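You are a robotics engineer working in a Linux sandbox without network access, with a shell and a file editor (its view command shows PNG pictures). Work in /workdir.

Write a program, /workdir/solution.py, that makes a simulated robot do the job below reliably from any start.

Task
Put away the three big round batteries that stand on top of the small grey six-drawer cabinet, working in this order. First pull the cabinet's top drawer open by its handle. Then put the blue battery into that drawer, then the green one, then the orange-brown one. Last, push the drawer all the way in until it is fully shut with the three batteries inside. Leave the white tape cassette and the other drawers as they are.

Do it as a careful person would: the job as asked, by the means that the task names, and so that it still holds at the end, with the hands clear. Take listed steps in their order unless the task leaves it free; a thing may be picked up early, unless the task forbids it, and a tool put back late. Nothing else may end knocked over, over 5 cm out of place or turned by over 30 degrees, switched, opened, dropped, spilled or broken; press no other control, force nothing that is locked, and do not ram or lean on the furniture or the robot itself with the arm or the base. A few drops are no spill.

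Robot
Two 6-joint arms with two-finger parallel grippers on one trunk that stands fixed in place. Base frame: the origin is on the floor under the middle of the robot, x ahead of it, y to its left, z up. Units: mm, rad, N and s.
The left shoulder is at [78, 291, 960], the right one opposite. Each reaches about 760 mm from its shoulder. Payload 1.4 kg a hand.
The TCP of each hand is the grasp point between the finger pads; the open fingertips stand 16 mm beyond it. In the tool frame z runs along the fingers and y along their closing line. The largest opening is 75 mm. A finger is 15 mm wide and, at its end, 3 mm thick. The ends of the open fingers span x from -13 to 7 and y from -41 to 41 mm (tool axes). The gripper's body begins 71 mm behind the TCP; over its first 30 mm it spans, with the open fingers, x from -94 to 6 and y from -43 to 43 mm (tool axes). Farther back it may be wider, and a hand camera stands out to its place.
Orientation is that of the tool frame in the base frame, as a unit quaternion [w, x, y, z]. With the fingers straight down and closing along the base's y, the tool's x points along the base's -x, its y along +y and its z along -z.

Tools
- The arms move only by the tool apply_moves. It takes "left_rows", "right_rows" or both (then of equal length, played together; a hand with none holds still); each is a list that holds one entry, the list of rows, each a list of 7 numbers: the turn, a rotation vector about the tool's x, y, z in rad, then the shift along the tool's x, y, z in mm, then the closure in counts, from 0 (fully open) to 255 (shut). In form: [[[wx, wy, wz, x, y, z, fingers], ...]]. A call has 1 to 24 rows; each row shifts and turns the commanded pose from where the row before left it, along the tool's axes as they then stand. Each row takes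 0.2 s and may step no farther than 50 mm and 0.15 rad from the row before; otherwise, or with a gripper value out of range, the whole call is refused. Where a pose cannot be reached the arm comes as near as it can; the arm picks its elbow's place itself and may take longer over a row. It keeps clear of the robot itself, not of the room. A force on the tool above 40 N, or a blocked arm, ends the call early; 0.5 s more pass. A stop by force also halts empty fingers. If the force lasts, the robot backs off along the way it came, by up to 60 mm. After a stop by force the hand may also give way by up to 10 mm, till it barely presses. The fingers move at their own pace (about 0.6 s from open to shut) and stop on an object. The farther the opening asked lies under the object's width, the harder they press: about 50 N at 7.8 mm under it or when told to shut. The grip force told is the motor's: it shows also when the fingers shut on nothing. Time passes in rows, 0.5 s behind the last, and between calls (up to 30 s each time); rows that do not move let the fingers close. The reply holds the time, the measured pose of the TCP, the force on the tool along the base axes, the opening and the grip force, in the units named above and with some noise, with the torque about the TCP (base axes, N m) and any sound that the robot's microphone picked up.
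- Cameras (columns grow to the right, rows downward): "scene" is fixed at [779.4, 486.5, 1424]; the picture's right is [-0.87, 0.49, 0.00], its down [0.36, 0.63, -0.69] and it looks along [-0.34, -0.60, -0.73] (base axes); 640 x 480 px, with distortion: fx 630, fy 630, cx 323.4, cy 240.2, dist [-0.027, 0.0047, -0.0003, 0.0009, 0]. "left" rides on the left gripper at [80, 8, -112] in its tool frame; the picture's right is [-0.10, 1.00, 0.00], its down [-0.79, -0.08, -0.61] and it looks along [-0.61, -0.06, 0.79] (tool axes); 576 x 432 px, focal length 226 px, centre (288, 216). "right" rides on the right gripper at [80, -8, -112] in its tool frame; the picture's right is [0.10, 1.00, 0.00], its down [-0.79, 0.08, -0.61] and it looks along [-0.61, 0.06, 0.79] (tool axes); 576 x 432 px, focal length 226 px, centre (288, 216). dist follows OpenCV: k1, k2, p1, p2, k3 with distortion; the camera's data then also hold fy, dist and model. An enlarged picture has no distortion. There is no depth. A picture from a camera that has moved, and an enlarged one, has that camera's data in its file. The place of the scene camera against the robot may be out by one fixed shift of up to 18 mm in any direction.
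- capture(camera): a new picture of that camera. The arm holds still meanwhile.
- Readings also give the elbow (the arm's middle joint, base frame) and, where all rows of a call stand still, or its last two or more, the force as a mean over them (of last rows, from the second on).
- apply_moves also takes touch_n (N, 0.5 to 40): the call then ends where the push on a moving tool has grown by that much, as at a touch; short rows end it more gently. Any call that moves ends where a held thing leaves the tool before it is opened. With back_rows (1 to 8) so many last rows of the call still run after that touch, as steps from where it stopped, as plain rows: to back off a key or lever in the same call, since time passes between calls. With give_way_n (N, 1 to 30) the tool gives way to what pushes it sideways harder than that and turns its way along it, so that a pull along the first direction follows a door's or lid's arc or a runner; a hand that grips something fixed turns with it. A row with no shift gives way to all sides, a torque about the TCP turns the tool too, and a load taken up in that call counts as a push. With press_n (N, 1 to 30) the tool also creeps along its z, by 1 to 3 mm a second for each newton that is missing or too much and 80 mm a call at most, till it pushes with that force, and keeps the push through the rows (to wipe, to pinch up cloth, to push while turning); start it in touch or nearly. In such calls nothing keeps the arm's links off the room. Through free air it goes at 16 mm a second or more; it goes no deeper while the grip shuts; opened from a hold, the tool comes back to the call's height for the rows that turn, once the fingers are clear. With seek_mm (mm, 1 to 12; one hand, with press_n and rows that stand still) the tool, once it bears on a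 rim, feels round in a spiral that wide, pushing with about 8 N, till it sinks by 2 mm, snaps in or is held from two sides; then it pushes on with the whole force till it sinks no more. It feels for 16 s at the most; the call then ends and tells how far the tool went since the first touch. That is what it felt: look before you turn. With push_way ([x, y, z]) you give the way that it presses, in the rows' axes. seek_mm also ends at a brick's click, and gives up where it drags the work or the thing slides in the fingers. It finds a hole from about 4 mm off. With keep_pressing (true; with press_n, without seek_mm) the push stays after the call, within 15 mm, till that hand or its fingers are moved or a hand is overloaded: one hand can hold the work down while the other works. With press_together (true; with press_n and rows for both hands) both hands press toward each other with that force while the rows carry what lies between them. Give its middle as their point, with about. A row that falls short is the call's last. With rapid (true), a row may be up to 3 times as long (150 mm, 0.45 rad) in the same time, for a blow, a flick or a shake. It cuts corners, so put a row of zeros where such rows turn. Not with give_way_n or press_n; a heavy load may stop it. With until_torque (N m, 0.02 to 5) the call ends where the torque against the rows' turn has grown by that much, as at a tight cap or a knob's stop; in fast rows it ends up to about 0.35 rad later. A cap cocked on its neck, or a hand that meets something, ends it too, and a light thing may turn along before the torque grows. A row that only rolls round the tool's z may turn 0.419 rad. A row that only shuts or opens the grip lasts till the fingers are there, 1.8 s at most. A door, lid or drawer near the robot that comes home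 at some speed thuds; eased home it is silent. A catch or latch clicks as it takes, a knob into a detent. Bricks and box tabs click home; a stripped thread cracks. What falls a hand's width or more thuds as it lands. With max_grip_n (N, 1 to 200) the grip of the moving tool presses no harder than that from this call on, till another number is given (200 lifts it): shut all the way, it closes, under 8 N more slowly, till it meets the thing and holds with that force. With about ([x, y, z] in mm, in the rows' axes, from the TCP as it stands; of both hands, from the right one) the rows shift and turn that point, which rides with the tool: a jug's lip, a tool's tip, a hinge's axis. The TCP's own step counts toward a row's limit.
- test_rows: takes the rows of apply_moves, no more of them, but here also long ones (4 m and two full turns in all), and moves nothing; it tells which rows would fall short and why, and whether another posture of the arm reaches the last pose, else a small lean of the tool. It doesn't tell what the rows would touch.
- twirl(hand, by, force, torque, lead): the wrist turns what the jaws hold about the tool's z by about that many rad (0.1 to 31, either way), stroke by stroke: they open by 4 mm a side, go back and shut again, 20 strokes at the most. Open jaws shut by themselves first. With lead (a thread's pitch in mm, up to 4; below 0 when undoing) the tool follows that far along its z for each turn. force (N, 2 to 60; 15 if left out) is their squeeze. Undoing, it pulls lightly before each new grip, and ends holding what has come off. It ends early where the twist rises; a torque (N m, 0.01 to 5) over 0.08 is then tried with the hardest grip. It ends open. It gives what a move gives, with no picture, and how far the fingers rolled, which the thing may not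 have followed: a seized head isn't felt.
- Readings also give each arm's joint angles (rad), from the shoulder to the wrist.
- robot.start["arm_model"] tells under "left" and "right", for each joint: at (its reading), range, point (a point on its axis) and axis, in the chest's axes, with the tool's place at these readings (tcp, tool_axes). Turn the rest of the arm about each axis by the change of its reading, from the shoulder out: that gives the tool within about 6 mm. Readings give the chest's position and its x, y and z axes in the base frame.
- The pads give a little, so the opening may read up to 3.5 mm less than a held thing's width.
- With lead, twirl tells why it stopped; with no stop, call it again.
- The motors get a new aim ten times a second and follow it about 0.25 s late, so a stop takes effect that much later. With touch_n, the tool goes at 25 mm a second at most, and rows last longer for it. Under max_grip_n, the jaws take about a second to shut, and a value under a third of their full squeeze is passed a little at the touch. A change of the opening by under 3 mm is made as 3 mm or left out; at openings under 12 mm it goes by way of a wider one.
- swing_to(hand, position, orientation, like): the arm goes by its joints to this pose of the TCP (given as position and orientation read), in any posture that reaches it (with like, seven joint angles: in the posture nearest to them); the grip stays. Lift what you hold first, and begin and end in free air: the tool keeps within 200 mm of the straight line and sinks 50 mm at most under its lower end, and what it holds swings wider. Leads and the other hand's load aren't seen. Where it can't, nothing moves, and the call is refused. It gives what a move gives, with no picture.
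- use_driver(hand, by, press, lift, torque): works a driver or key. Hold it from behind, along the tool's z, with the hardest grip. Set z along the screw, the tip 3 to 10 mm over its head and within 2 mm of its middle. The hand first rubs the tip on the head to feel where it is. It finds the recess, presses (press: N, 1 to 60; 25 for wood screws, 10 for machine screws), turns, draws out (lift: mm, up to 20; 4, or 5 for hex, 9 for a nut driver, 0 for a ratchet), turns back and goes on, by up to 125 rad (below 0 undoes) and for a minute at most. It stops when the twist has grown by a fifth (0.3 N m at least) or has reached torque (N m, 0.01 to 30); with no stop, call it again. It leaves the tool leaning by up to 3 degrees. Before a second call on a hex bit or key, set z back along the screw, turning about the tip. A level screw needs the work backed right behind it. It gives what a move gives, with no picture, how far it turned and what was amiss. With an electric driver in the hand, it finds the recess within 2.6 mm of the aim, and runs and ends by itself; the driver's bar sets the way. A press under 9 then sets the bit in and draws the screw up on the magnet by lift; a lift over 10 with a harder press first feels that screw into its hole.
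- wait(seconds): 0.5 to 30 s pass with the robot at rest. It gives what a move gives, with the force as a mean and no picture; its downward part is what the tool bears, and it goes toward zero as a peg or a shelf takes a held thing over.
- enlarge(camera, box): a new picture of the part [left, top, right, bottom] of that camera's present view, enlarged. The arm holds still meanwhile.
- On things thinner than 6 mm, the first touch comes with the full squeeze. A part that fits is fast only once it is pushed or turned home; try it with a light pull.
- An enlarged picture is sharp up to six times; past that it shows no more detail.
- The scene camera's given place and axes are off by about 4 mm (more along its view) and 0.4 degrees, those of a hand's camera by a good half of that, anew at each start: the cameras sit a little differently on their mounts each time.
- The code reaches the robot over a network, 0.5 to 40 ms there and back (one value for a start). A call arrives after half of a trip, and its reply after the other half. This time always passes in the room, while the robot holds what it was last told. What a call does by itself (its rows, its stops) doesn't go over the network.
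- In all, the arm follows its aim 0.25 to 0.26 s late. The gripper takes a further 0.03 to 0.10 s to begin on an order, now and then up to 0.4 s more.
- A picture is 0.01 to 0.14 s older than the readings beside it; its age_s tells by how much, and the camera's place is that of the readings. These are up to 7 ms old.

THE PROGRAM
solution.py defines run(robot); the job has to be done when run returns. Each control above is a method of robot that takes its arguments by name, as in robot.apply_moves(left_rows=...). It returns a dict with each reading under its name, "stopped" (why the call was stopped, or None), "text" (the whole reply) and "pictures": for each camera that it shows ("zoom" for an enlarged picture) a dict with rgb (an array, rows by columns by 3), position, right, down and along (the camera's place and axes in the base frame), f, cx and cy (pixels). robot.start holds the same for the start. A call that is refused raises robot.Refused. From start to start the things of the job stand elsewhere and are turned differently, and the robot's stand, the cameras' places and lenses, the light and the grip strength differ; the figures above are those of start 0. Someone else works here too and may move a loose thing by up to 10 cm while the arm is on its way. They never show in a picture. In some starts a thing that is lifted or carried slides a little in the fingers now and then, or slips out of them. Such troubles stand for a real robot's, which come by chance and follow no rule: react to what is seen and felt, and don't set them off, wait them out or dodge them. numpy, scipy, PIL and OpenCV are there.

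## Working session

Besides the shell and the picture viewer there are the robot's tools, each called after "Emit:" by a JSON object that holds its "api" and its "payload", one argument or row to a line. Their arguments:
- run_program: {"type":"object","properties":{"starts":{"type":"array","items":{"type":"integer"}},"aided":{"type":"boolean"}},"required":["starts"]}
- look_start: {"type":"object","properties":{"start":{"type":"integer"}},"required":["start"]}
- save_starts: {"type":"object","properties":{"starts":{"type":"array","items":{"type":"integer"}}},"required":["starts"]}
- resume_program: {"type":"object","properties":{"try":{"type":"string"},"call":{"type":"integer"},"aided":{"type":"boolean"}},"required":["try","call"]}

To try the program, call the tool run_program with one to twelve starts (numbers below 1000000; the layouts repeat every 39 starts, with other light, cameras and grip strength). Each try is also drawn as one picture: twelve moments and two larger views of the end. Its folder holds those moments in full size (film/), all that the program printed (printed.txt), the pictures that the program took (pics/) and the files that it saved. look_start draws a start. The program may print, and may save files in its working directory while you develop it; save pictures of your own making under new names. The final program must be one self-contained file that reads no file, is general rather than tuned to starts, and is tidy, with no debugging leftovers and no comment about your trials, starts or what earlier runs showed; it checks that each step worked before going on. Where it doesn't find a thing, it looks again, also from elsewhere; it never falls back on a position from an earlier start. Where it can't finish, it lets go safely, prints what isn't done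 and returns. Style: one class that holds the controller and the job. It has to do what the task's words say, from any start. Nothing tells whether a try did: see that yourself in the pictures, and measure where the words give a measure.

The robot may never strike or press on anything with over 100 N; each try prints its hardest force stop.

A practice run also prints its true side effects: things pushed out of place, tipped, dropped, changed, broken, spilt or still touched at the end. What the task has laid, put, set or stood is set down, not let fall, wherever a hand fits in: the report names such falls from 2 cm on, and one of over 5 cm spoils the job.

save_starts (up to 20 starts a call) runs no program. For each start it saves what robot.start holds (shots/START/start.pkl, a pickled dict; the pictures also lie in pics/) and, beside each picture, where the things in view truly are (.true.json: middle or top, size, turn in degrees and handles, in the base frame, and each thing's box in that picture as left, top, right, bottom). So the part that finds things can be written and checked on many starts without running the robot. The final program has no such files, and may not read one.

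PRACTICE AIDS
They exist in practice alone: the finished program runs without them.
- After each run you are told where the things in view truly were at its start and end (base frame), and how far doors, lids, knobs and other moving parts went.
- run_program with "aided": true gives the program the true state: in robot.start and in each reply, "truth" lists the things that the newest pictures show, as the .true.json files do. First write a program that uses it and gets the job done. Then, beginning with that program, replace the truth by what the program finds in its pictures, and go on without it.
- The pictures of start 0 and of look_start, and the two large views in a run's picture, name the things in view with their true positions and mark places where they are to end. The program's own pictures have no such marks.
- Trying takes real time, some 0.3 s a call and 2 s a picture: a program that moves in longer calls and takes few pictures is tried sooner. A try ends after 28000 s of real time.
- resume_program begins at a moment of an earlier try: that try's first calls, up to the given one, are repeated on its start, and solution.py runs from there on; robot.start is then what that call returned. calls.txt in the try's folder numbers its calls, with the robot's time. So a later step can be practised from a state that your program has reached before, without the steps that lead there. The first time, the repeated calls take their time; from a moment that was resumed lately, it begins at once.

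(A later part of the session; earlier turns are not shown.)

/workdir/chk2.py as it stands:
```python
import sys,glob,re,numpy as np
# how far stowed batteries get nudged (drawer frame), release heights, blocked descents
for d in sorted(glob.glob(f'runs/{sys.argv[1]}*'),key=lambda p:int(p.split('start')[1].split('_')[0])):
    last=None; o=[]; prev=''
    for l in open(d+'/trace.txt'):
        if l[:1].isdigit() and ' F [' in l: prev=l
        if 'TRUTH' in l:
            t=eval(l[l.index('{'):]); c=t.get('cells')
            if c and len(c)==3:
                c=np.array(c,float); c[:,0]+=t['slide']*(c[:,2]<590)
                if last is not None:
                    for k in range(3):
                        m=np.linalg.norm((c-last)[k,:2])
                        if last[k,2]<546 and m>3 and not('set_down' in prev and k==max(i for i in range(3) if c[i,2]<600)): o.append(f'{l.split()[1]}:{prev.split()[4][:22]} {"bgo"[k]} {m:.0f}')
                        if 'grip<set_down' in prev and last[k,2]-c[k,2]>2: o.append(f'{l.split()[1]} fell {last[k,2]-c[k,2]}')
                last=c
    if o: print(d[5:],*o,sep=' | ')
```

Emit:
{"api": "run_program", "payload": {
  "starts": [84,88,89,97,114,116,118,133,75,77,58,76],
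  "aided": true
}}

```text
start 84: the program ran to its end; ended at 372 s after 310 calls; force stops 0; side effects: none; picture: runs/054_start84/film.png
truly, at the start (base frame, mm): top manuals cabinet drawer middle [748.0, 30.0, 537.0], slid to 0.0 (shut 0.0, open 315.0); d cell middle [656.0, -28.0, 650.0], turned 150.0 degrees; d cell middle [727.0, -1.0, 650.0], turned -89.0 degrees; d cell middle [675.0, 150.0, 650.0], turned 21.0 degrees
truly, at the end (base frame, mm): top manuals cabinet drawer middle [748.0, 30.0, 537.0], slid to 0.1 (shut 0.0, open 315.0); d cell middle [808.0, 5.0, 545.0], turned -163.0 degrees; d cell middle [765.0, 39.0, 545.0], turned -135.0 degrees; d cell middle [819.0, 67.0, 545.0], turned 39.0 degrees; dehumidifier power button middle [662.0, -415.0, 920.0], slid to -0.0 (shut 0.0, open 4.0); furnace burner door middle [348.0, 643.0, 1160.0], turned to 0.0 degrees (shut 0.0, open 100.0); humidity dial middle [655.0, -620.0, 912.0], turned to 70.0 degrees (shut 0.0, open 140.0)
truly, parts that move: top manuals cabinet drawer slides from 0 (shut) to 315 (open) mm: 0 at the start, 0 to 239.6 on the way, 0.1 at the end; dehumidifier power button slides from 0 (shut) to 4 (open) mm: -0 at the start, -0 to -0 on the way, -0 at the end; furnace burner door turns from 0 (shut) to 100 (open) degrees: 0 at the start, 0 to 0 on the way, 0 at the end; second manuals cabinet drawer slides from 0 (shut) to 315 (open) mm: 0 at the start, 0 to 0 on the way, 0 at the end; third manuals cabinet drawer slides from 0 (shut) to 315 (open) mm: 0 at the start, 0 to 0 on the way, 0 at the end; fourth manuals cabinet drawer slides from 0 (shut) to 315 (open) mm: 0 at the start, 0 to 0 on the way, 0 at the end; humidity dial turns from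 0 (shut) to 140 (open) degrees: 70 at the start, 70 to 70 on the way, 70 at the end; fifth manuals cabinet drawer slides from 0 (shut) to 315 (open) mm: 0 at the start, 0 to 0 on the way, 0 at the end
Done: open the top drawer.
Done: put the blue battery in.
Done: put the green battery in.
Done: put the orange-brown battery in.
Done: shut the drawer.

start 88: the program ran to its end; ended at 353 s after 283 calls; force stops 0; side effects: none; picture: runs/054_start88/film.png
truly, at the start (base frame, mm): top manuals cabinet drawer middle [698.0, 30.0, 537.0], slid to 0.0 (shut 0.0, open 315.0); d cell middle [705.0, 6.0, 650.0], turned 174.0 degrees; d cell middle [758.0, -67.0, 650.0], turned 51.0 degrees; d cell middle [634.0, 66.0, 650.0], turned -134.0 degrees; dehumidifier power button middle [612.0, -415.0, 920.0], slid to -0.0 (shut 0.0, open 4.0)
truly, at the end (base frame, mm): top manuals cabinet drawer middle [698.0, 30.0, 537.0], slid to 0.0 (shut 0.0, open 315.0); d cell middle [759.0, 52.0, 545.0], turned 122.0 degrees; d cell middle [702.0, 6.0, 545.0], turned 112.0 degrees; d cell middle [685.0, 58.0, 545.0], turned 168.0 degrees; furnace burner door middle [298.0, 643.0, 1160.0], turned to 0.0 degrees (shut 0.0, open 100.0)
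truly, parts that move: top manuals cabinet drawer slides from 0 (shut) to 315 (open) mm: 0 at the start, 0 to 240.5 on the way, 0 at the end; dehumidifier power button slides from 0 (shut) to 4 (open) mm: -0 at the start, -0 to -0 on the way, -0 at the end; second manuals cabinet drawer slides from 0 (shut) to 315 (open) mm: 0 at the start, 0 to 0 on the way, 0 at the end; third manuals cabinet drawer slides from 0 (shut) to 315 (open) mm: 0 at the start, 0 to 0 on the way, 0 at the end; fourth manuals cabinet drawer slides from 0 (shut) to 315 (open) mm: 0 at the start, 0 to 0 on the way, 0 at the end; fifth manuals cabinet drawer slides from 0 (shut) to 315 (open) mm: 0 at the start, 0 to 0 on the way, 0 at the end; furnace service switch turns from 0 (shut) to 50 (open) degrees: 50 at the start, 50 to 50 on the way, 50 at the end; furnace burner door turns from 0 (shut) to 100 (open) degrees: 0 at the start, 0 to 0 on the way, 0 at the end
Done: open the top drawer.
Done: put the blue battery in.
Done: put the green battery in.
Done: put the orange-brown battery in.
Done: shut the drawer.

start 89: the program ran to its end; ended at 791 s after 655 calls; force stops 0; side effects: none; picture: runs/054_start89/film.png
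truly, at the start (base frame, mm): top manuals cabinet drawer middle [648.0, -70.0, 537.0], slid to 0.0 (shut 0.0, open 315.0); d cell middle [666.0, -43.0, 650.0], turned -78.0 degrees; d cell middle [637.0, 41.0, 650.0], turned -146.0 degrees; d cell middle [751.0, -75.0, 650.0], turned -161.0 degrees; dehumidifier power button middle [562.0, -515.0, 920.0], slid to -0.0 (shut 0.0, open 4.0); furnace service switch middle [425.0, 498.0, 780.0], turned to 50.0 degrees (shut 0.0, open 50.0)
truly, at the end (base frame, mm): top manuals cabinet drawer middle [419.0, -70.0, 537.0], slid to 228.4 (shut 0.0, open 315.0); d cell middle [450.0, -92.0, 545.0], turned -37.0 degrees; top manuals cabinet drawer inside top [493.0, -70.0, 516.0], turned -90.0 degrees; d cell middle [450.0, -32.0, 545.0], turned 164.0 degrees; d cell middle [751.0, -75.0, 650.0], turned -161.0 degrees; dehumidifier power button middle [562.0, -515.0, 920.0], slid to -0.0 (shut 0.0, open 4.0); furnace service switch middle [425.0, 498.0, 780.0], turned to 50.0 degrees (shut 0.0, open 50.0); furnace burner door middle [248.0, 543.0, 1160.0], turned to 0.0 degrees (shut 0.0, open 100.0)
truly, parts that move: top manuals cabinet drawer slides from 0 (shut) to 315 (open) mm: 0 at the start, 0 to 228.4 on the way, 228.4 at the end; dehumidifier power button slides from 0 (shut) to 4 (open) mm: -0 at the start, -0 to -0 on the way, -0 at the end; furnace service switch turns from 0 (shut) to 50 (open) degrees: 50 at the start, 50 to 50 on the way, 50 at the end; furnace burner door turns from 0 (shut) to 100 (open) degrees: 0 at the start, 0 to 0 on the way, 0 at the end; second manuals cabinet drawer slides from 0 (shut) to 315 (open) mm: 0 at the start, 0 to 0 on the way, 0 at the end; third manuals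 cabinet drawer slides from 0 (shut) to 315 (open) mm: 0 at the start, 0 to 0 on the way, 0 at the end; fourth manuals cabinet drawer slides from 0 (shut) to 315 (open) mm: 0 at the start, 0 to 0 on the way, 0 at the end; fifth manuals cabinet drawer slides from 0 (shut) to 315 (open) mm: 0 at the start, 0 to 0 on the way, 0 at the end
Done: open the top drawer.
Done: put the blue battery in.
Done: put the green battery in.
Not done: put the orange-brown battery in; shut the drawer.

start 97: the program ran to its end; ended at 65 s after 54 calls; force stops 0; side effects: none; picture: runs/054_start97/film.png
truly, at the start (base frame, mm): top manuals cabinet drawer middle [698.0, -20.0, 537.0], slid to 0.0 (shut 0.0, open 315.0); d cell middle [757.0, -75.0, 650.0], turned -73.0 degrees; d cell middle [664.0, -126.0, 650.0], turned -136.0 degrees; d cell middle [662.0, -45.0, 650.0], turned -52.0 degrees; dehumidifier power button middle [612.0, -465.0, 920.0], slid to -0.0 (shut 0.0, open 4.0)
truly, at the end (base frame, mm): top manuals cabinet drawer middle [453.0, -20.0, 537.0], slid to 244.6 (shut 0.0, open 315.0); d cell middle [757.0, -75.0, 650.0], turned -73.0 degrees; top manuals cabinet drawer inside top [526.0, -20.0, 516.0], turned -90.0 degrees; d cell middle [664.0, -126.0, 650.0], turned -136.0 degrees; d cell middle [662.0, -45.0, 650.0], turned -52.0 degrees; dehumidifier power button middle [612.0, -465.0, 920.0], slid to -0.0 (shut 0.0, open 4.0); furnace service switch middle [475.0, 548.0, 780.0], turned to 50.0 degrees (shut 0.0, open 50.0); furnace burner door middle [298.0, 593.0, 1160.0], turned to 0.0 degrees (shut 0.0, open 100.0)
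truly, parts that move: top manuals cabinet drawer slides from 0 (shut) to 315 (open) mm: 0 at the start, 0 to 244.6 on the way, 244.6 at the end; dehumidifier power button slides from 0 (shut) to 4 (open) mm: -0 at the start, -0 to -0 on the way, -0 at the end; furnace burner door turns from 0 (shut) to 100 (open) degrees: 0 at the start, 0 to 0 on the way, 0 at the end; second manuals cabinet drawer slides from 0 (shut) to 315 (open) mm: 0 at the start, 0 to 0 on the way, 0 at the end; third manuals cabinet drawer slides from 0 (shut) to 315 (open) mm: 0 at the start, 0 to 0 on the way, 0 at the end; fourth manuals cabinet drawer slides from 0 (shut) to 315 (open) mm: 0 at the start, 0 to 0 on the way, 0 at the end; fifth manuals cabinet drawer slides from 0 (shut) to 315 (open) mm: 0 at the start, 0 to 0 on the way, 0 at the end; furnace service switch turns from 0 (shut) to 50 (open) degrees: 50 at the start, 50 to 50 on the way, 50 at the end
Done: open the top drawer.
An attempt was broken off: the blue battery cannot be reached.
An attempt was broken off: the blue battery cannot be reached.
An attempt was broken off: the blue battery cannot be reached.
Not done: put the blue battery in; put the green battery in; put the orange-brown battery in; shut the drawer.

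start 114: the program ran to its end; ended at 318 s after 258 calls; force stops 0; side effects: none; picture: runs/054_start114/film.png
truly, at the start (base frame, mm): top manuals cabinet drawer middle [698.0, -20.0, 537.0], slid to 0.0 (shut 0.0, open 315.0); d cell middle [666.0, -110.0, 650.0], turned 92.0 degrees; d cell middle [729.0, 14.0, 650.0], turned 76.0 degrees; d cell middle [660.0, 63.0, 650.0], turned -31.0 degrees; dehumidifier power button middle [612.0, -465.0, 920.0], slid to -0.0 (shut 0.0, open 4.0)
truly, at the end (base frame, mm): top manuals cabinet drawer middle [698.0, -20.0, 537.0], slid to 0.0 (shut 0.0, open 315.0); d cell middle [775.0, 30.0, 545.0], turned 101.0 degrees; d cell middle [756.0, -68.0, 545.0], turned 41.0 degrees; d cell middle [701.0, 17.0, 545.0], turned -110.0 degrees; dehumidifier power button middle [612.0, -465.0, 920.0], slid to -0.0 (shut 0.0, open 4.0); furnace service switch middle [475.0, 548.0, 780.0], turned to 50.0 degrees (shut 0.0, open 50.0); humidity dial middle [605.0, -670.0, 912.0], turned to 70.0 degrees (shut 0.0, open 140.0); furnace burner door middle [298.0, 593.0, 1160.0], turned to 0.0 degrees (shut 0.0, open 100.0)
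truly, parts that move: top manuals cabinet drawer slides from 0 (shut) to 315 (open) mm: 0 at the start, 0 to 239.4 on the way, 0 at the end; dehumidifier power button slides from 0 (shut) to 4 (open) mm: -0 at the start, -0 to -0 on the way, -0 at the end; furnace service switch turns from 0 (shut) to 50 (open) degrees: 50 at the start, 50 to 50 on the way, 50 at the end; furnace burner door turns from 0 (shut) to 100 (open) degrees: 0 at the start, 0 to 0 on the way, 0 at the end; second manuals cabinet drawer slides from 0 (shut) to 315 (open) mm: 0 at the start, 0 to 0 on the way, 0 at the end; third manuals cabinet drawer slides from 0 (shut) to 315 (open) mm: 0 at the start, 0 to 0 on the way, 0 at the end; fourth manuals cabinet drawer slides from 0 (shut) to 315 (open) mm: 0 at the start, 0 to 0 on the way, 0 at the end; fifth manuals cabinet drawer slides from 0 (shut) to 315 (open) mm: 0 at the start, 0 to 0 on the way, 0 at the end
Done: open the top drawer.
Done: put the blue battery in.
Done: put the green battery in.
Done: put the orange-brown battery in.
Done: shut the drawer.

start 116: the program ran to its end; ended at 237 s after 191 calls; force stops 0; side effects: none; picture: runs/054_start116/film.png
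truly, at the start (base frame, mm): top manuals cabinet drawer middle [698.0, 30.0, 537.0], slid to 0.0 (shut 0.0, open 315.0); d cell middle [643.0, -82.0, 650.0], turned -109.0 degrees; d cell middle [745.0, -75.0, 650.0], turned 70.0 degrees; d cell middle [614.0, 129.0, 650.0], turned -118.0 degrees; dehumidifier power button middle [612.0, -415.0, 920.0], slid to -0.0 (shut 0.0, open 4.0)
truly, at the end (base frame, mm): top manuals cabinet drawer middle [698.0, 30.0, 537.0], slid to 0.0 (shut 0.0, open 315.0); d cell middle [779.0, -9.0, 545.0], turned -142.0 degrees; d cell middle [703.0, 10.0, 545.0], turned 136.0 degrees; d cell middle [746.0, 67.0, 545.0], turned -175.0 degrees; dehumidifier power button middle [612.0, -415.0, 920.0], slid to -0.0 (shut 0.0, open 4.0); furnace burner door middle [298.0, 643.0, 1160.0], turned to 0.0 degrees (shut 0.0, open 100.0)
truly, parts that move: top manuals cabinet drawer slides from 0 (shut) to 315 (open) mm: 0 at the start, 0 to 245.2 on the way, 0 at the end; dehumidifier power button slides from 0 (shut) to 4 (open) mm: -0 at the start, -0 to -0 on the way, -0 at the end; furnace burner door turns from 0 (shut) to 100 (open) degrees: 0 at the start, 0 to 0 on the way, 0 at the end; second manuals cabinet drawer slides from 0 (shut) to 315 (open) mm: 0 at the start, 0 to 0 on the way, 0 at the end; third manuals cabinet drawer slides from 0 (shut) to 315 (open) mm: 0 at the start, 0 to 0 on the way, 0 at the end; fourth manuals cabinet drawer slides from 0 (shut) to 315 (open) mm: 0 at the start, 0 to 0 on the way, 0 at the end; fifth manuals cabinet drawer slides from 0 (shut) to 315 (open) mm: 0 at the start, 0 to 0 on the way, 0 at the end; furnace service switch turns from 0 (shut) to 50 (open) degrees: 50 at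 the start, 50 to 50 on the way, 50 at the end
Done: open the top drawer.
Done: put the blue battery in.
Done: put the green battery in.
Done: put the orange-brown battery in.
Done: shut the drawer.

start 118: the program ran to its end; ended at 325 s after 258 calls; force stops 0; side effects: none; picture: runs/054_start118/film.png
truly, at the start (base frame, mm): top manuals cabinet drawer middle [698.0, -70.0, 537.0], slid to 0.0 (shut 0.0, open 315.0); d cell middle [789.0, -197.0, 650.0], turned 92.0 degrees; d cell middle [621.0, -68.0, 650.0], turned 101.0 degrees; d cell middle [632.0, 19.0, 650.0], turned 133.0 degrees; dehumidifier power button middle [612.0, -515.0, 920.0], slid to -0.0 (shut 0.0, open 4.0)
truly, at the end (base frame, mm): top manuals cabinet drawer middle [698.0, -70.0, 537.0], slid to 0.0 (shut 0.0, open 315.0); d cell middle [775.0, -23.0, 545.0], turned 100.0 degrees; d cell middle [751.0, -93.0, 545.0], turned 147.0 degrees; d cell middle [689.0, -31.0, 545.0], turned 70.0 degrees; dehumidifier power button middle [612.0, -515.0, 920.0], slid to -0.0 (shut 0.0, open 4.0); humidity dial middle [605.0, -720.0, 912.0], turned to 70.0 degrees (shut 0.0, open 140.0); furnace burner door middle [298.0, 543.0, 1160.0], turned to 0.0 degrees (shut 0.0, open 100.0)
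truly, parts that move: top manuals cabinet drawer slides from 0 (shut) to 315 (open) mm: 0 at the start, 0 to 244.8 on the way, 0 at the end; dehumidifier power button slides from 0 (shut) to 4 (open) mm: -0 at the start, -0 to -0 on the way, -0 at the end; furnace service switch turns from 0 (shut) to 50 (open) degrees: 50 at the start, 50 to 50 on the way, 50 at the end; furnace burner door turns from 0 (shut) to 100 (open) degrees: 0 at the start, 0 to 0 on the way, 0 at the end; humidity dial turns from 0 (shut) to 140 (open) degrees: 70 at the start, 70 to 70 on the way, 70 at the end; second manuals cabinet drawer slides from 0 (shut) to 315 (open) mm: 0 at the start, 0 to 0 on the way, 0 at the end; third manuals cabinet drawer slides from 0 (shut) to 315 (open) mm: 0 at the start, 0 to 0 on the way, 0 at the end; fourth manuals cabinet drawer slides from 0 (shut) to 315 (open) mm: 0 at the start, 0 to 0 on the way, 0 at the end
Done: open the top drawer.
Done: put the blue battery in.
Done: put the green battery in.
Done: put the orange-brown battery in.
Done: shut the drawer.

start 133: the program ran to its end; ended at 422 s after 341 calls; force stops 0; side effects: none; picture: runs/054_start133/film.png
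truly, at the start (base frame, mm): top manuals cabinet drawer middle [648.0, -170.0, 537.0], slid to 0.0 (shut 0.0, open 315.0); d cell middle [716.0, -147.0, 650.0], turned 177.0 degrees; d cell middle [783.0, -166.0, 650.0], turned 167.0 degrees; d cell middle [770.0, -97.0, 650.0], turned 155.0 degrees; furnace service switch middle [425.0, 398.0, 780.0], turned to 50.0 degrees (shut 0.0, open 50.0); dehumidifier power button middle [562.0, -615.0, 920.0], slid to -0.0 (shut 0.0, open 4.0)
truly, at the end (base frame, mm): top manuals cabinet drawer middle [647.0, -170.0, 537.0], slid to 0.1 (shut 0.0, open 315.0); d cell middle [688.0, -175.0, 545.0], turned -128.0 degrees; d cell middle [647.0, -192.0, 545.0], turned -144.0 degrees; d cell middle [601.0, -200.0, 545.0], turned 106.0 degrees; dehumidifier power button middle [562.0, -615.0, 920.0], slid to -0.0 (shut 0.0, open 4.0); furnace service switch middle [425.0, 398.0, 780.0], turned to 50.0 degrees (shut 0.0, open 50.0); furnace burner door middle [248.0, 443.0, 1160.0], turned to 0.0 degrees (shut 0.0, open 100.0)
truly, parts that move: top manuals cabinet drawer slides from 0 (shut) to 315 (open) mm: 0 at the start, 0 to 217.7 on the way, 0.1 at the end; furnace service switch turns from 0 (shut) to 50 (open) degrees: 50 at the start, 50 to 50 on the way, 50 at the end; dehumidifier power button slides from 0 (shut) to 4 (open) mm: -0 at the start, -0 to -0 on the way, -0 at the end; furnace burner door turns from 0 (shut) to 100 (open) degrees: 0 at the start, 0 to 0 on the way, 0 at the end; second manuals cabinet drawer slides from 0 (shut) to 315 (open) mm: 0 at the start, 0 to 0 on the way, 0 at the end; third manuals cabinet drawer slides from 0 (shut) to 315 (open) mm: 0 at the start, 0 to 0 on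 the way, 0 at the end; fourth manuals cabinet drawer slides from 0 (shut) to 315 (open) mm: 0 at the start, 0 to 0 on the way, 0 at the end; fifth manuals cabinet drawer slides from 0 (shut) to 315 (open) mm: 0 at the start, 0 to 0 on the way, 0 at the end
Done: open the top drawer.
Done: put the blue battery in.
Done: put the green battery in.
Done: put the orange-brown battery in.
Done: shut the drawer.

start 75: the program ran to its end; ended at 303 s after 242 calls; force stops 0; side effects: none; picture: runs/054_start75/film.png
truly, at the start (base frame, mm): top manuals cabinet drawer middle [698.0, -20.0, 537.0], slid to 0.0 (shut 0.0, open 315.0); d cell middle [666.0, -110.0, 650.0], turned 92.0 degrees; d cell middle [729.0, 14.0, 650.0], turned 76.0 degrees; d cell middle [660.0, 63.0, 650.0], turned -31.0 degrees; furnace service switch middle [475.0, 548.0, 780.0], turned to 50.0 degrees (shut 0.0, open 50.0)
truly, at the end (base frame, mm): top manuals cabinet drawer middle [698.0, -20.0, 537.0], slid to 0.0 (shut 0.0, open 315.0); d cell middle [740.0, -45.0, 545.0], turned 158.0 degrees; d cell middle [740.0, 3.0, 545.0], turned 6.0 degrees; d cell middle [675.0, -51.0, 545.0], turned 15.0 degrees; dehumidifier power button middle [612.0, -465.0, 920.0], slid to -0.0 (shut 0.0, open 4.0); furnace service switch middle [475.0, 548.0, 780.0], turned to 50.0 degrees (shut 0.0, open 50.0); humidity dial middle [605.0, -670.0, 912.0], turned to 70.0 degrees (shut 0.0, open 140.0); furnace burner door middle [298.0, 593.0, 1160.0], turned to 0.0 degrees (shut 0.0, open 100.0)
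truly, parts that move: top manuals cabinet drawer slides from 0 (shut) to 315 (open) mm: 0 at the start, 0 to 240.6 on the way, 0 at the end; furnace service switch turns from 0 (shut) to 50 (open) degrees: 50 at the start, 50 to 50 on the way, 50 at the end; dehumidifier power button slides from 0 (shut) to 4 (open) mm: -0 at the start, -0 to -0 on the way, -0 at the end; furnace burner door turns from 0 (shut) to 100 (open) degrees: 0 at the start, 0 to 0 on the way, 0 at the end; second manuals cabinet drawer slides from 0 (shut) to 315 (open) mm: 0 at the start, 0 to 0 on the way, 0 at the end; third manuals cabinet drawer slides from 0 (shut) to 315 (open) mm: 0 at the start, 0 to 0 on the way, 0 at the end; fourth manuals cabinet drawer slides from 0 (shut) to 315 (open) mm: 0 at the start, 0 to 0 on the way, 0 at the end; fifth manuals cabinet drawer slides from 0 (shut) to 315 (open) mm: 0 at the start, 0 to 0 on the way, 0 at the end
Done: open the top drawer.
Done: put the blue battery in.
Done: put the green battery in.
Done: put the orange-brown battery in.
Done: shut the drawer.

start 77: the program ran to its end; ended at 264 s after 205 calls; force stops 0; side effects: none; picture: runs/054_start77/film.png
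truly, at the start (base frame, mm): top manuals cabinet drawer middle [698.0, 30.0, 537.0], slid to 0.0 (shut 0.0, open 315.0); d cell middle [643.0, -82.0, 650.0], turned -109.0 degrees; d cell middle [745.0, -75.0, 650.0], turned 70.0 degrees; d cell middle [614.0, 129.0, 650.0], turned -118.0 degrees; dehumidifier power button middle [612.0, -415.0, 920.0], slid to -0.0 (shut 0.0, open 4.0)
truly, at the end (base frame, mm): top manuals cabinet drawer middle [698.0, 30.0, 537.0], slid to 0.0 (shut 0.0, open 315.0); d cell middle [778.0, 79.0, 545.0], turned -96.0 degrees; d cell middle [762.0, 6.0, 545.0], turned 122.0 degrees; d cell middle [708.0, 62.0, 545.0], turned -167.0 degrees; dehumidifier power button middle [612.0, -415.0, 920.0], slid to -0.0 (shut 0.0, open 4.0); humidity dial middle [605.0, -620.0, 912.0], turned to 70.0 degrees (shut 0.0, open 140.0); furnace burner door middle [298.0, 643.0, 1160.0], turned to 0.0 degrees (shut 0.0, open 100.0)
truly, parts that move: top manuals cabinet drawer slides from 0 (shut) to 315 (open) mm: 0 at the start, 0 to 246.2 on the way, 0 at the end; dehumidifier power button slides from 0 (shut) to 4 (open) mm: -0 at the start, -0 to -0 on the way, -0 at the end; furnace burner door turns from 0 (shut) to 100 (open) degrees: 0 at the start, 0 to 0 on the way, 0 at the end; humidity dial turns from 0 (shut) to 140 (open) degrees: 70 at the start, 70 to 70 on the way, 70 at the end; second manuals cabinet drawer slides from 0 (shut) to 315 (open) mm: 0 at the start, 0 to 0 on the way, 0 at the end; third manuals cabinet drawer slides from 0 (shut) to 315 (open) mm: 0 at the start, 0 to 0 on the way, 0 at the end; fourth manuals cabinet drawer slides from 0 (shut) to 315 (open) mm: 0 at the start, 0 to 0 on the way,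 0 at the end; fifth manuals cabinet drawer slides from 0 (shut) to 315 (open) mm: 0 at the start, 0 to 0 on the way, 0 at the end
Done: open the top drawer.
Done: put the blue battery in.
Done: put the green battery in.
Done: put the orange-brown battery in.
Done: shut the drawer.

start 58: the program ran to its end; ended at 61 s after 53 calls; force stops 0; side effects: none; picture: runs/054_start58/film.png
truly, at the start (base frame, mm): top manuals cabinet drawer middle [698.0, -20.0, 537.0], slid to 0.0 (shut 0.0, open 315.0); d cell middle [757.0, -75.0, 650.0], turned -73.0 degrees; d cell middle [664.0, -126.0, 650.0], turned -136.0 degrees; d cell middle [662.0, -45.0, 650.0], turned -52.0 degrees; dehumidifier power button middle [612.0, -465.0, 920.0], slid to -0.0 (shut 0.0, open 4.0)
truly, at the end (base frame, mm): top manuals cabinet drawer middle [457.0, -20.0, 537.0], slid to 240.7 (shut 0.0, open 315.0); d cell middle [757.0, -75.0, 650.0], turned -73.0 degrees; top manuals cabinet drawer inside top [530.0, -20.0, 516.0], turned -90.0 degrees; d cell middle [664.0, -126.0, 650.0], turned -136.0 degrees; d cell middle [662.0, -45.0, 650.0], turned -52.0 degrees; furnace service switch middle [475.0, 548.0, 780.0], turned to 50.0 degrees (shut 0.0, open 50.0); furnace burner door middle [298.0, 593.0, 1160.0], turned to 0.0 degrees (shut 0.0, open 100.0)
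truly, parts that move: top manuals cabinet drawer slides from 0 (shut) to 315 (open) mm: 0 at the start, 0 to 240.7 on the way, 240.7 at the end; dehumidifier power button slides from 0 (shut) to 4 (open) mm: -0 at the start, -0 to -0 on the way, -0 at the end; furnace service switch turns from 0 (shut) to 50 (open) degrees: 50 at the start, 50 to 50 on the way, 50 at the end; furnace burner door turns from 0 (shut) to 100 (open) degrees: 0 at the start, 0 to 0 on the way, 0 at the end; second manuals cabinet drawer slides from 0 (shut) to 315 (open) mm: 0 at the start, 0 to 0 on the way, 0 at the end; third manuals cabinet drawer slides from 0 (shut) to 315 (open) mm: 0 at the start, 0 to 0 on the way, 0 at the end; fourth manuals cabinet drawer slides from 0 (shut) to 315 (open) mm: 0 at the start, 0 to 0 on the way, 0 at the end; fifth manuals cabinet drawer slides from 0 (shut) to 315 (open) mm: 0 at the start, 0 to 0 on the way, 0 at the end
Done: open the top drawer.
An attempt was broken off: the blue battery cannot be reached.
An attempt was broken off: the blue battery cannot be reached.
An attempt was broken off: the blue battery cannot be reached.
Not done: put the blue battery in; put the green battery in; put the orange-brown battery in; shut the drawer.

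start 76: the program ran to its end; ended at 216 s after 173 calls; force stops 0; side effects: none; picture: runs/054_start76/film.png
truly, at the start (base frame, mm): top manuals cabinet drawer middle [648.0, -20.0, 537.0], slid to 0.0 (shut 0.0, open 315.0); d cell middle [685.0, -123.0, 650.0], turned -16.0 degrees; d cell middle [619.0, 31.0, 650.0], turned -130.0 degrees; d cell middle [565.0, -51.0, 650.0], turned -121.0 degrees; dehumidifier power button middle [562.0, -465.0, 920.0], slid to -0.0 (shut 0.0, open 4.0)
truly, at the end (base frame, mm): top manuals cabinet drawer middle [648.0, -20.0, 537.0], slid to 0.0 (shut 0.0, open 315.0); d cell middle [659.0, -59.0, 545.0], turned 59.0 degrees; d cell middle [660.0, 28.0, 545.0], turned 163.0 degrees; d cell middle [606.0, -61.0, 545.0], turned -147.0 degrees; dehumidifier power button middle [562.0, -465.0, 920.0], slid to -0.0 (shut 0.0, open 4.0); furnace burner door middle [248.0, 593.0, 1160.0], turned to 0.0 degrees (shut 0.0, open 100.0)
truly, parts that move: top manuals cabinet drawer slides from 0 (shut) to 315 (open) mm: 0 at the start, 0 to 219 on the way, 0 at the end; dehumidifier power button slides from 0 (shut) to 4 (open) mm: -0 at the start, -0 to -0 on the way, -0 at the end; second manuals cabinet drawer slides from 0 (shut) to 315 (open) mm: 0 at the start, 0 to 0 on the way, 0 at the end; third manuals cabinet drawer slides from 0 (shut) to 315 (open) mm: 0 at the start, 0 to 0 on the way, 0 at the end; fourth manuals cabinet drawer slides from 0 (shut) to 315 (open) mm: 0 at the start, 0 to 0 on the way, 0 at the end; fifth manuals cabinet drawer slides from 0 (shut) to 315 (open) mm: 0 at the start, 0 to 0 on the way, 0 at the end; furnace service switch turns from 0 (shut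) to 50 (open) degrees: 50 at the start, 50 to 50 on the way, 50 at the end; furnace burner door turns from 0 (shut) to 100 (open) degrees: 0 at the start, 0 to 0 on the way, 0 at the end
Done: open the top drawer.
Done: put the blue battery in.
Done: put the green battery in.
Done: put the orange-brown battery in.
Done: shut the drawer.
```

```bash
cd /workdir && mkdir -p ckpt/08 && cp src/* ckpt/08/ && python3 chk.py 054; python3 chk2.py 054; wc -l src/*
```

```text
054_start58 | ?? 240.7 [(177, -55, 650, 0), (84, -106, 650, 0), (82, -25, 650, 0)] | [] | weak0 F15 catch13/3 | 44:plan_pick None | 44:plan_pick None | 44:plan_pick None
054_start75 | OK | ['r54:31.9', 'l49:32.3', 'l71b9S:32.8', 'l54:32.5', 'l38:31.4'] | weak1 F22 catch21/4
054_start76 | OK | ['r49:30.4', 'l38:30.2', 'r25:31.9'] | weak1 F23 catch22/6
054_start77 | OK | ['r63b10:32.2', 'r69b10S:32.5', 'l32:32.2'] | weak1 F19 catch16/4 | 47:b moved (63, -112, 650)->(114, -40, 650)
054_start84 | OK | ['r49:31.9', 'r77b9S:25.9', 'l77b1S:30.8', 'l59:30.5', 'l66b15S:31.6'] | weak0 F24 catch20/4 | 224:o moved (45, 120, 650)->(101, 39, 650)
054_start88 | OK | ['l66S:31.1', 'r73b3S:26.0', 'r73b4S:30.5', 'r59:30.2', 'l44:30.5'] | weak1 F18 catch17/4
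054_start89 | ?? 228.4 [(-80, -22, 545, 0), (-80, 38, 545, 0), (221, -5, 650, 0)] | ['r54:31.8', 'l44:30.4', 'r73b-1S:26.0', 'r73b-1S:26.0', 'r73b-1S:27.4', 'r73b-5S:26.0', 'r73b-3S:26.0', 'r73b-1S:26.0', 'r73b-3S:26.0', 'r73b-7S:26.0', 'r73b-1S:26.0', 'r73b-5S:26.0', 'r73b-4S:26.0', 'r73b1S:26.0'] | weak0 F21 catch20/6
054_start97 | ?? 244.6 [(177, -55, 650, 0), (84, -106, 650, 0), (82, -25, 650, 0)] | [] | weak0 F18 catch16/4 | 45:plan_pick None | 45:plan_pick None | 45:plan_pick None
054_start114 | OK | ['r49:31.2', 'l49:32.4', 'l73b8S:32.4', 'l59:32.0', 'l44:30.4'] | weak0 F14 catch13/4 | 177:g tilt (-127, 49, 720, 14) | 181:g tilt (-75, -37, 661, 3)
054_start116 | OK | ['r38:32.0', 'r66b13S:32.3', 'l32:32.2'] | weak1 F15 catch15/4
054_start118 | OK | ['r77b3S:26.2', 'r77b3S:30.8', 'r63b10:30.6', 'r38:32.1', 'l49:30.4'] | weak1 F15 catch15/4
054_start133 | OK | ['r59:31.4', 'r73b9nS:30.7', 'r59:30.5', 'r73b6S:28.8', 'r73b6S:32.9', 'r59:32.4', 'r18:32.2'] | weak3 F24 catch22/5 | 204:grip<shut_on<pick_ stopped in row 4 (right hand): the held thing left the tool; the comma
054_start76 | 162:shut_drawer b 4 | 162:shut_drawer g 4 | 162:shut_drawer o 4
  122 src/a_base.py
   50 src/b_view.py
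  198 src/c_cab.py
  175 src/d_cells.py
   91 src/e_arm.py
  330 src/f_ctl.py
  226 src/g_plan.py
  421 src/h_job.py
 1613 total
```

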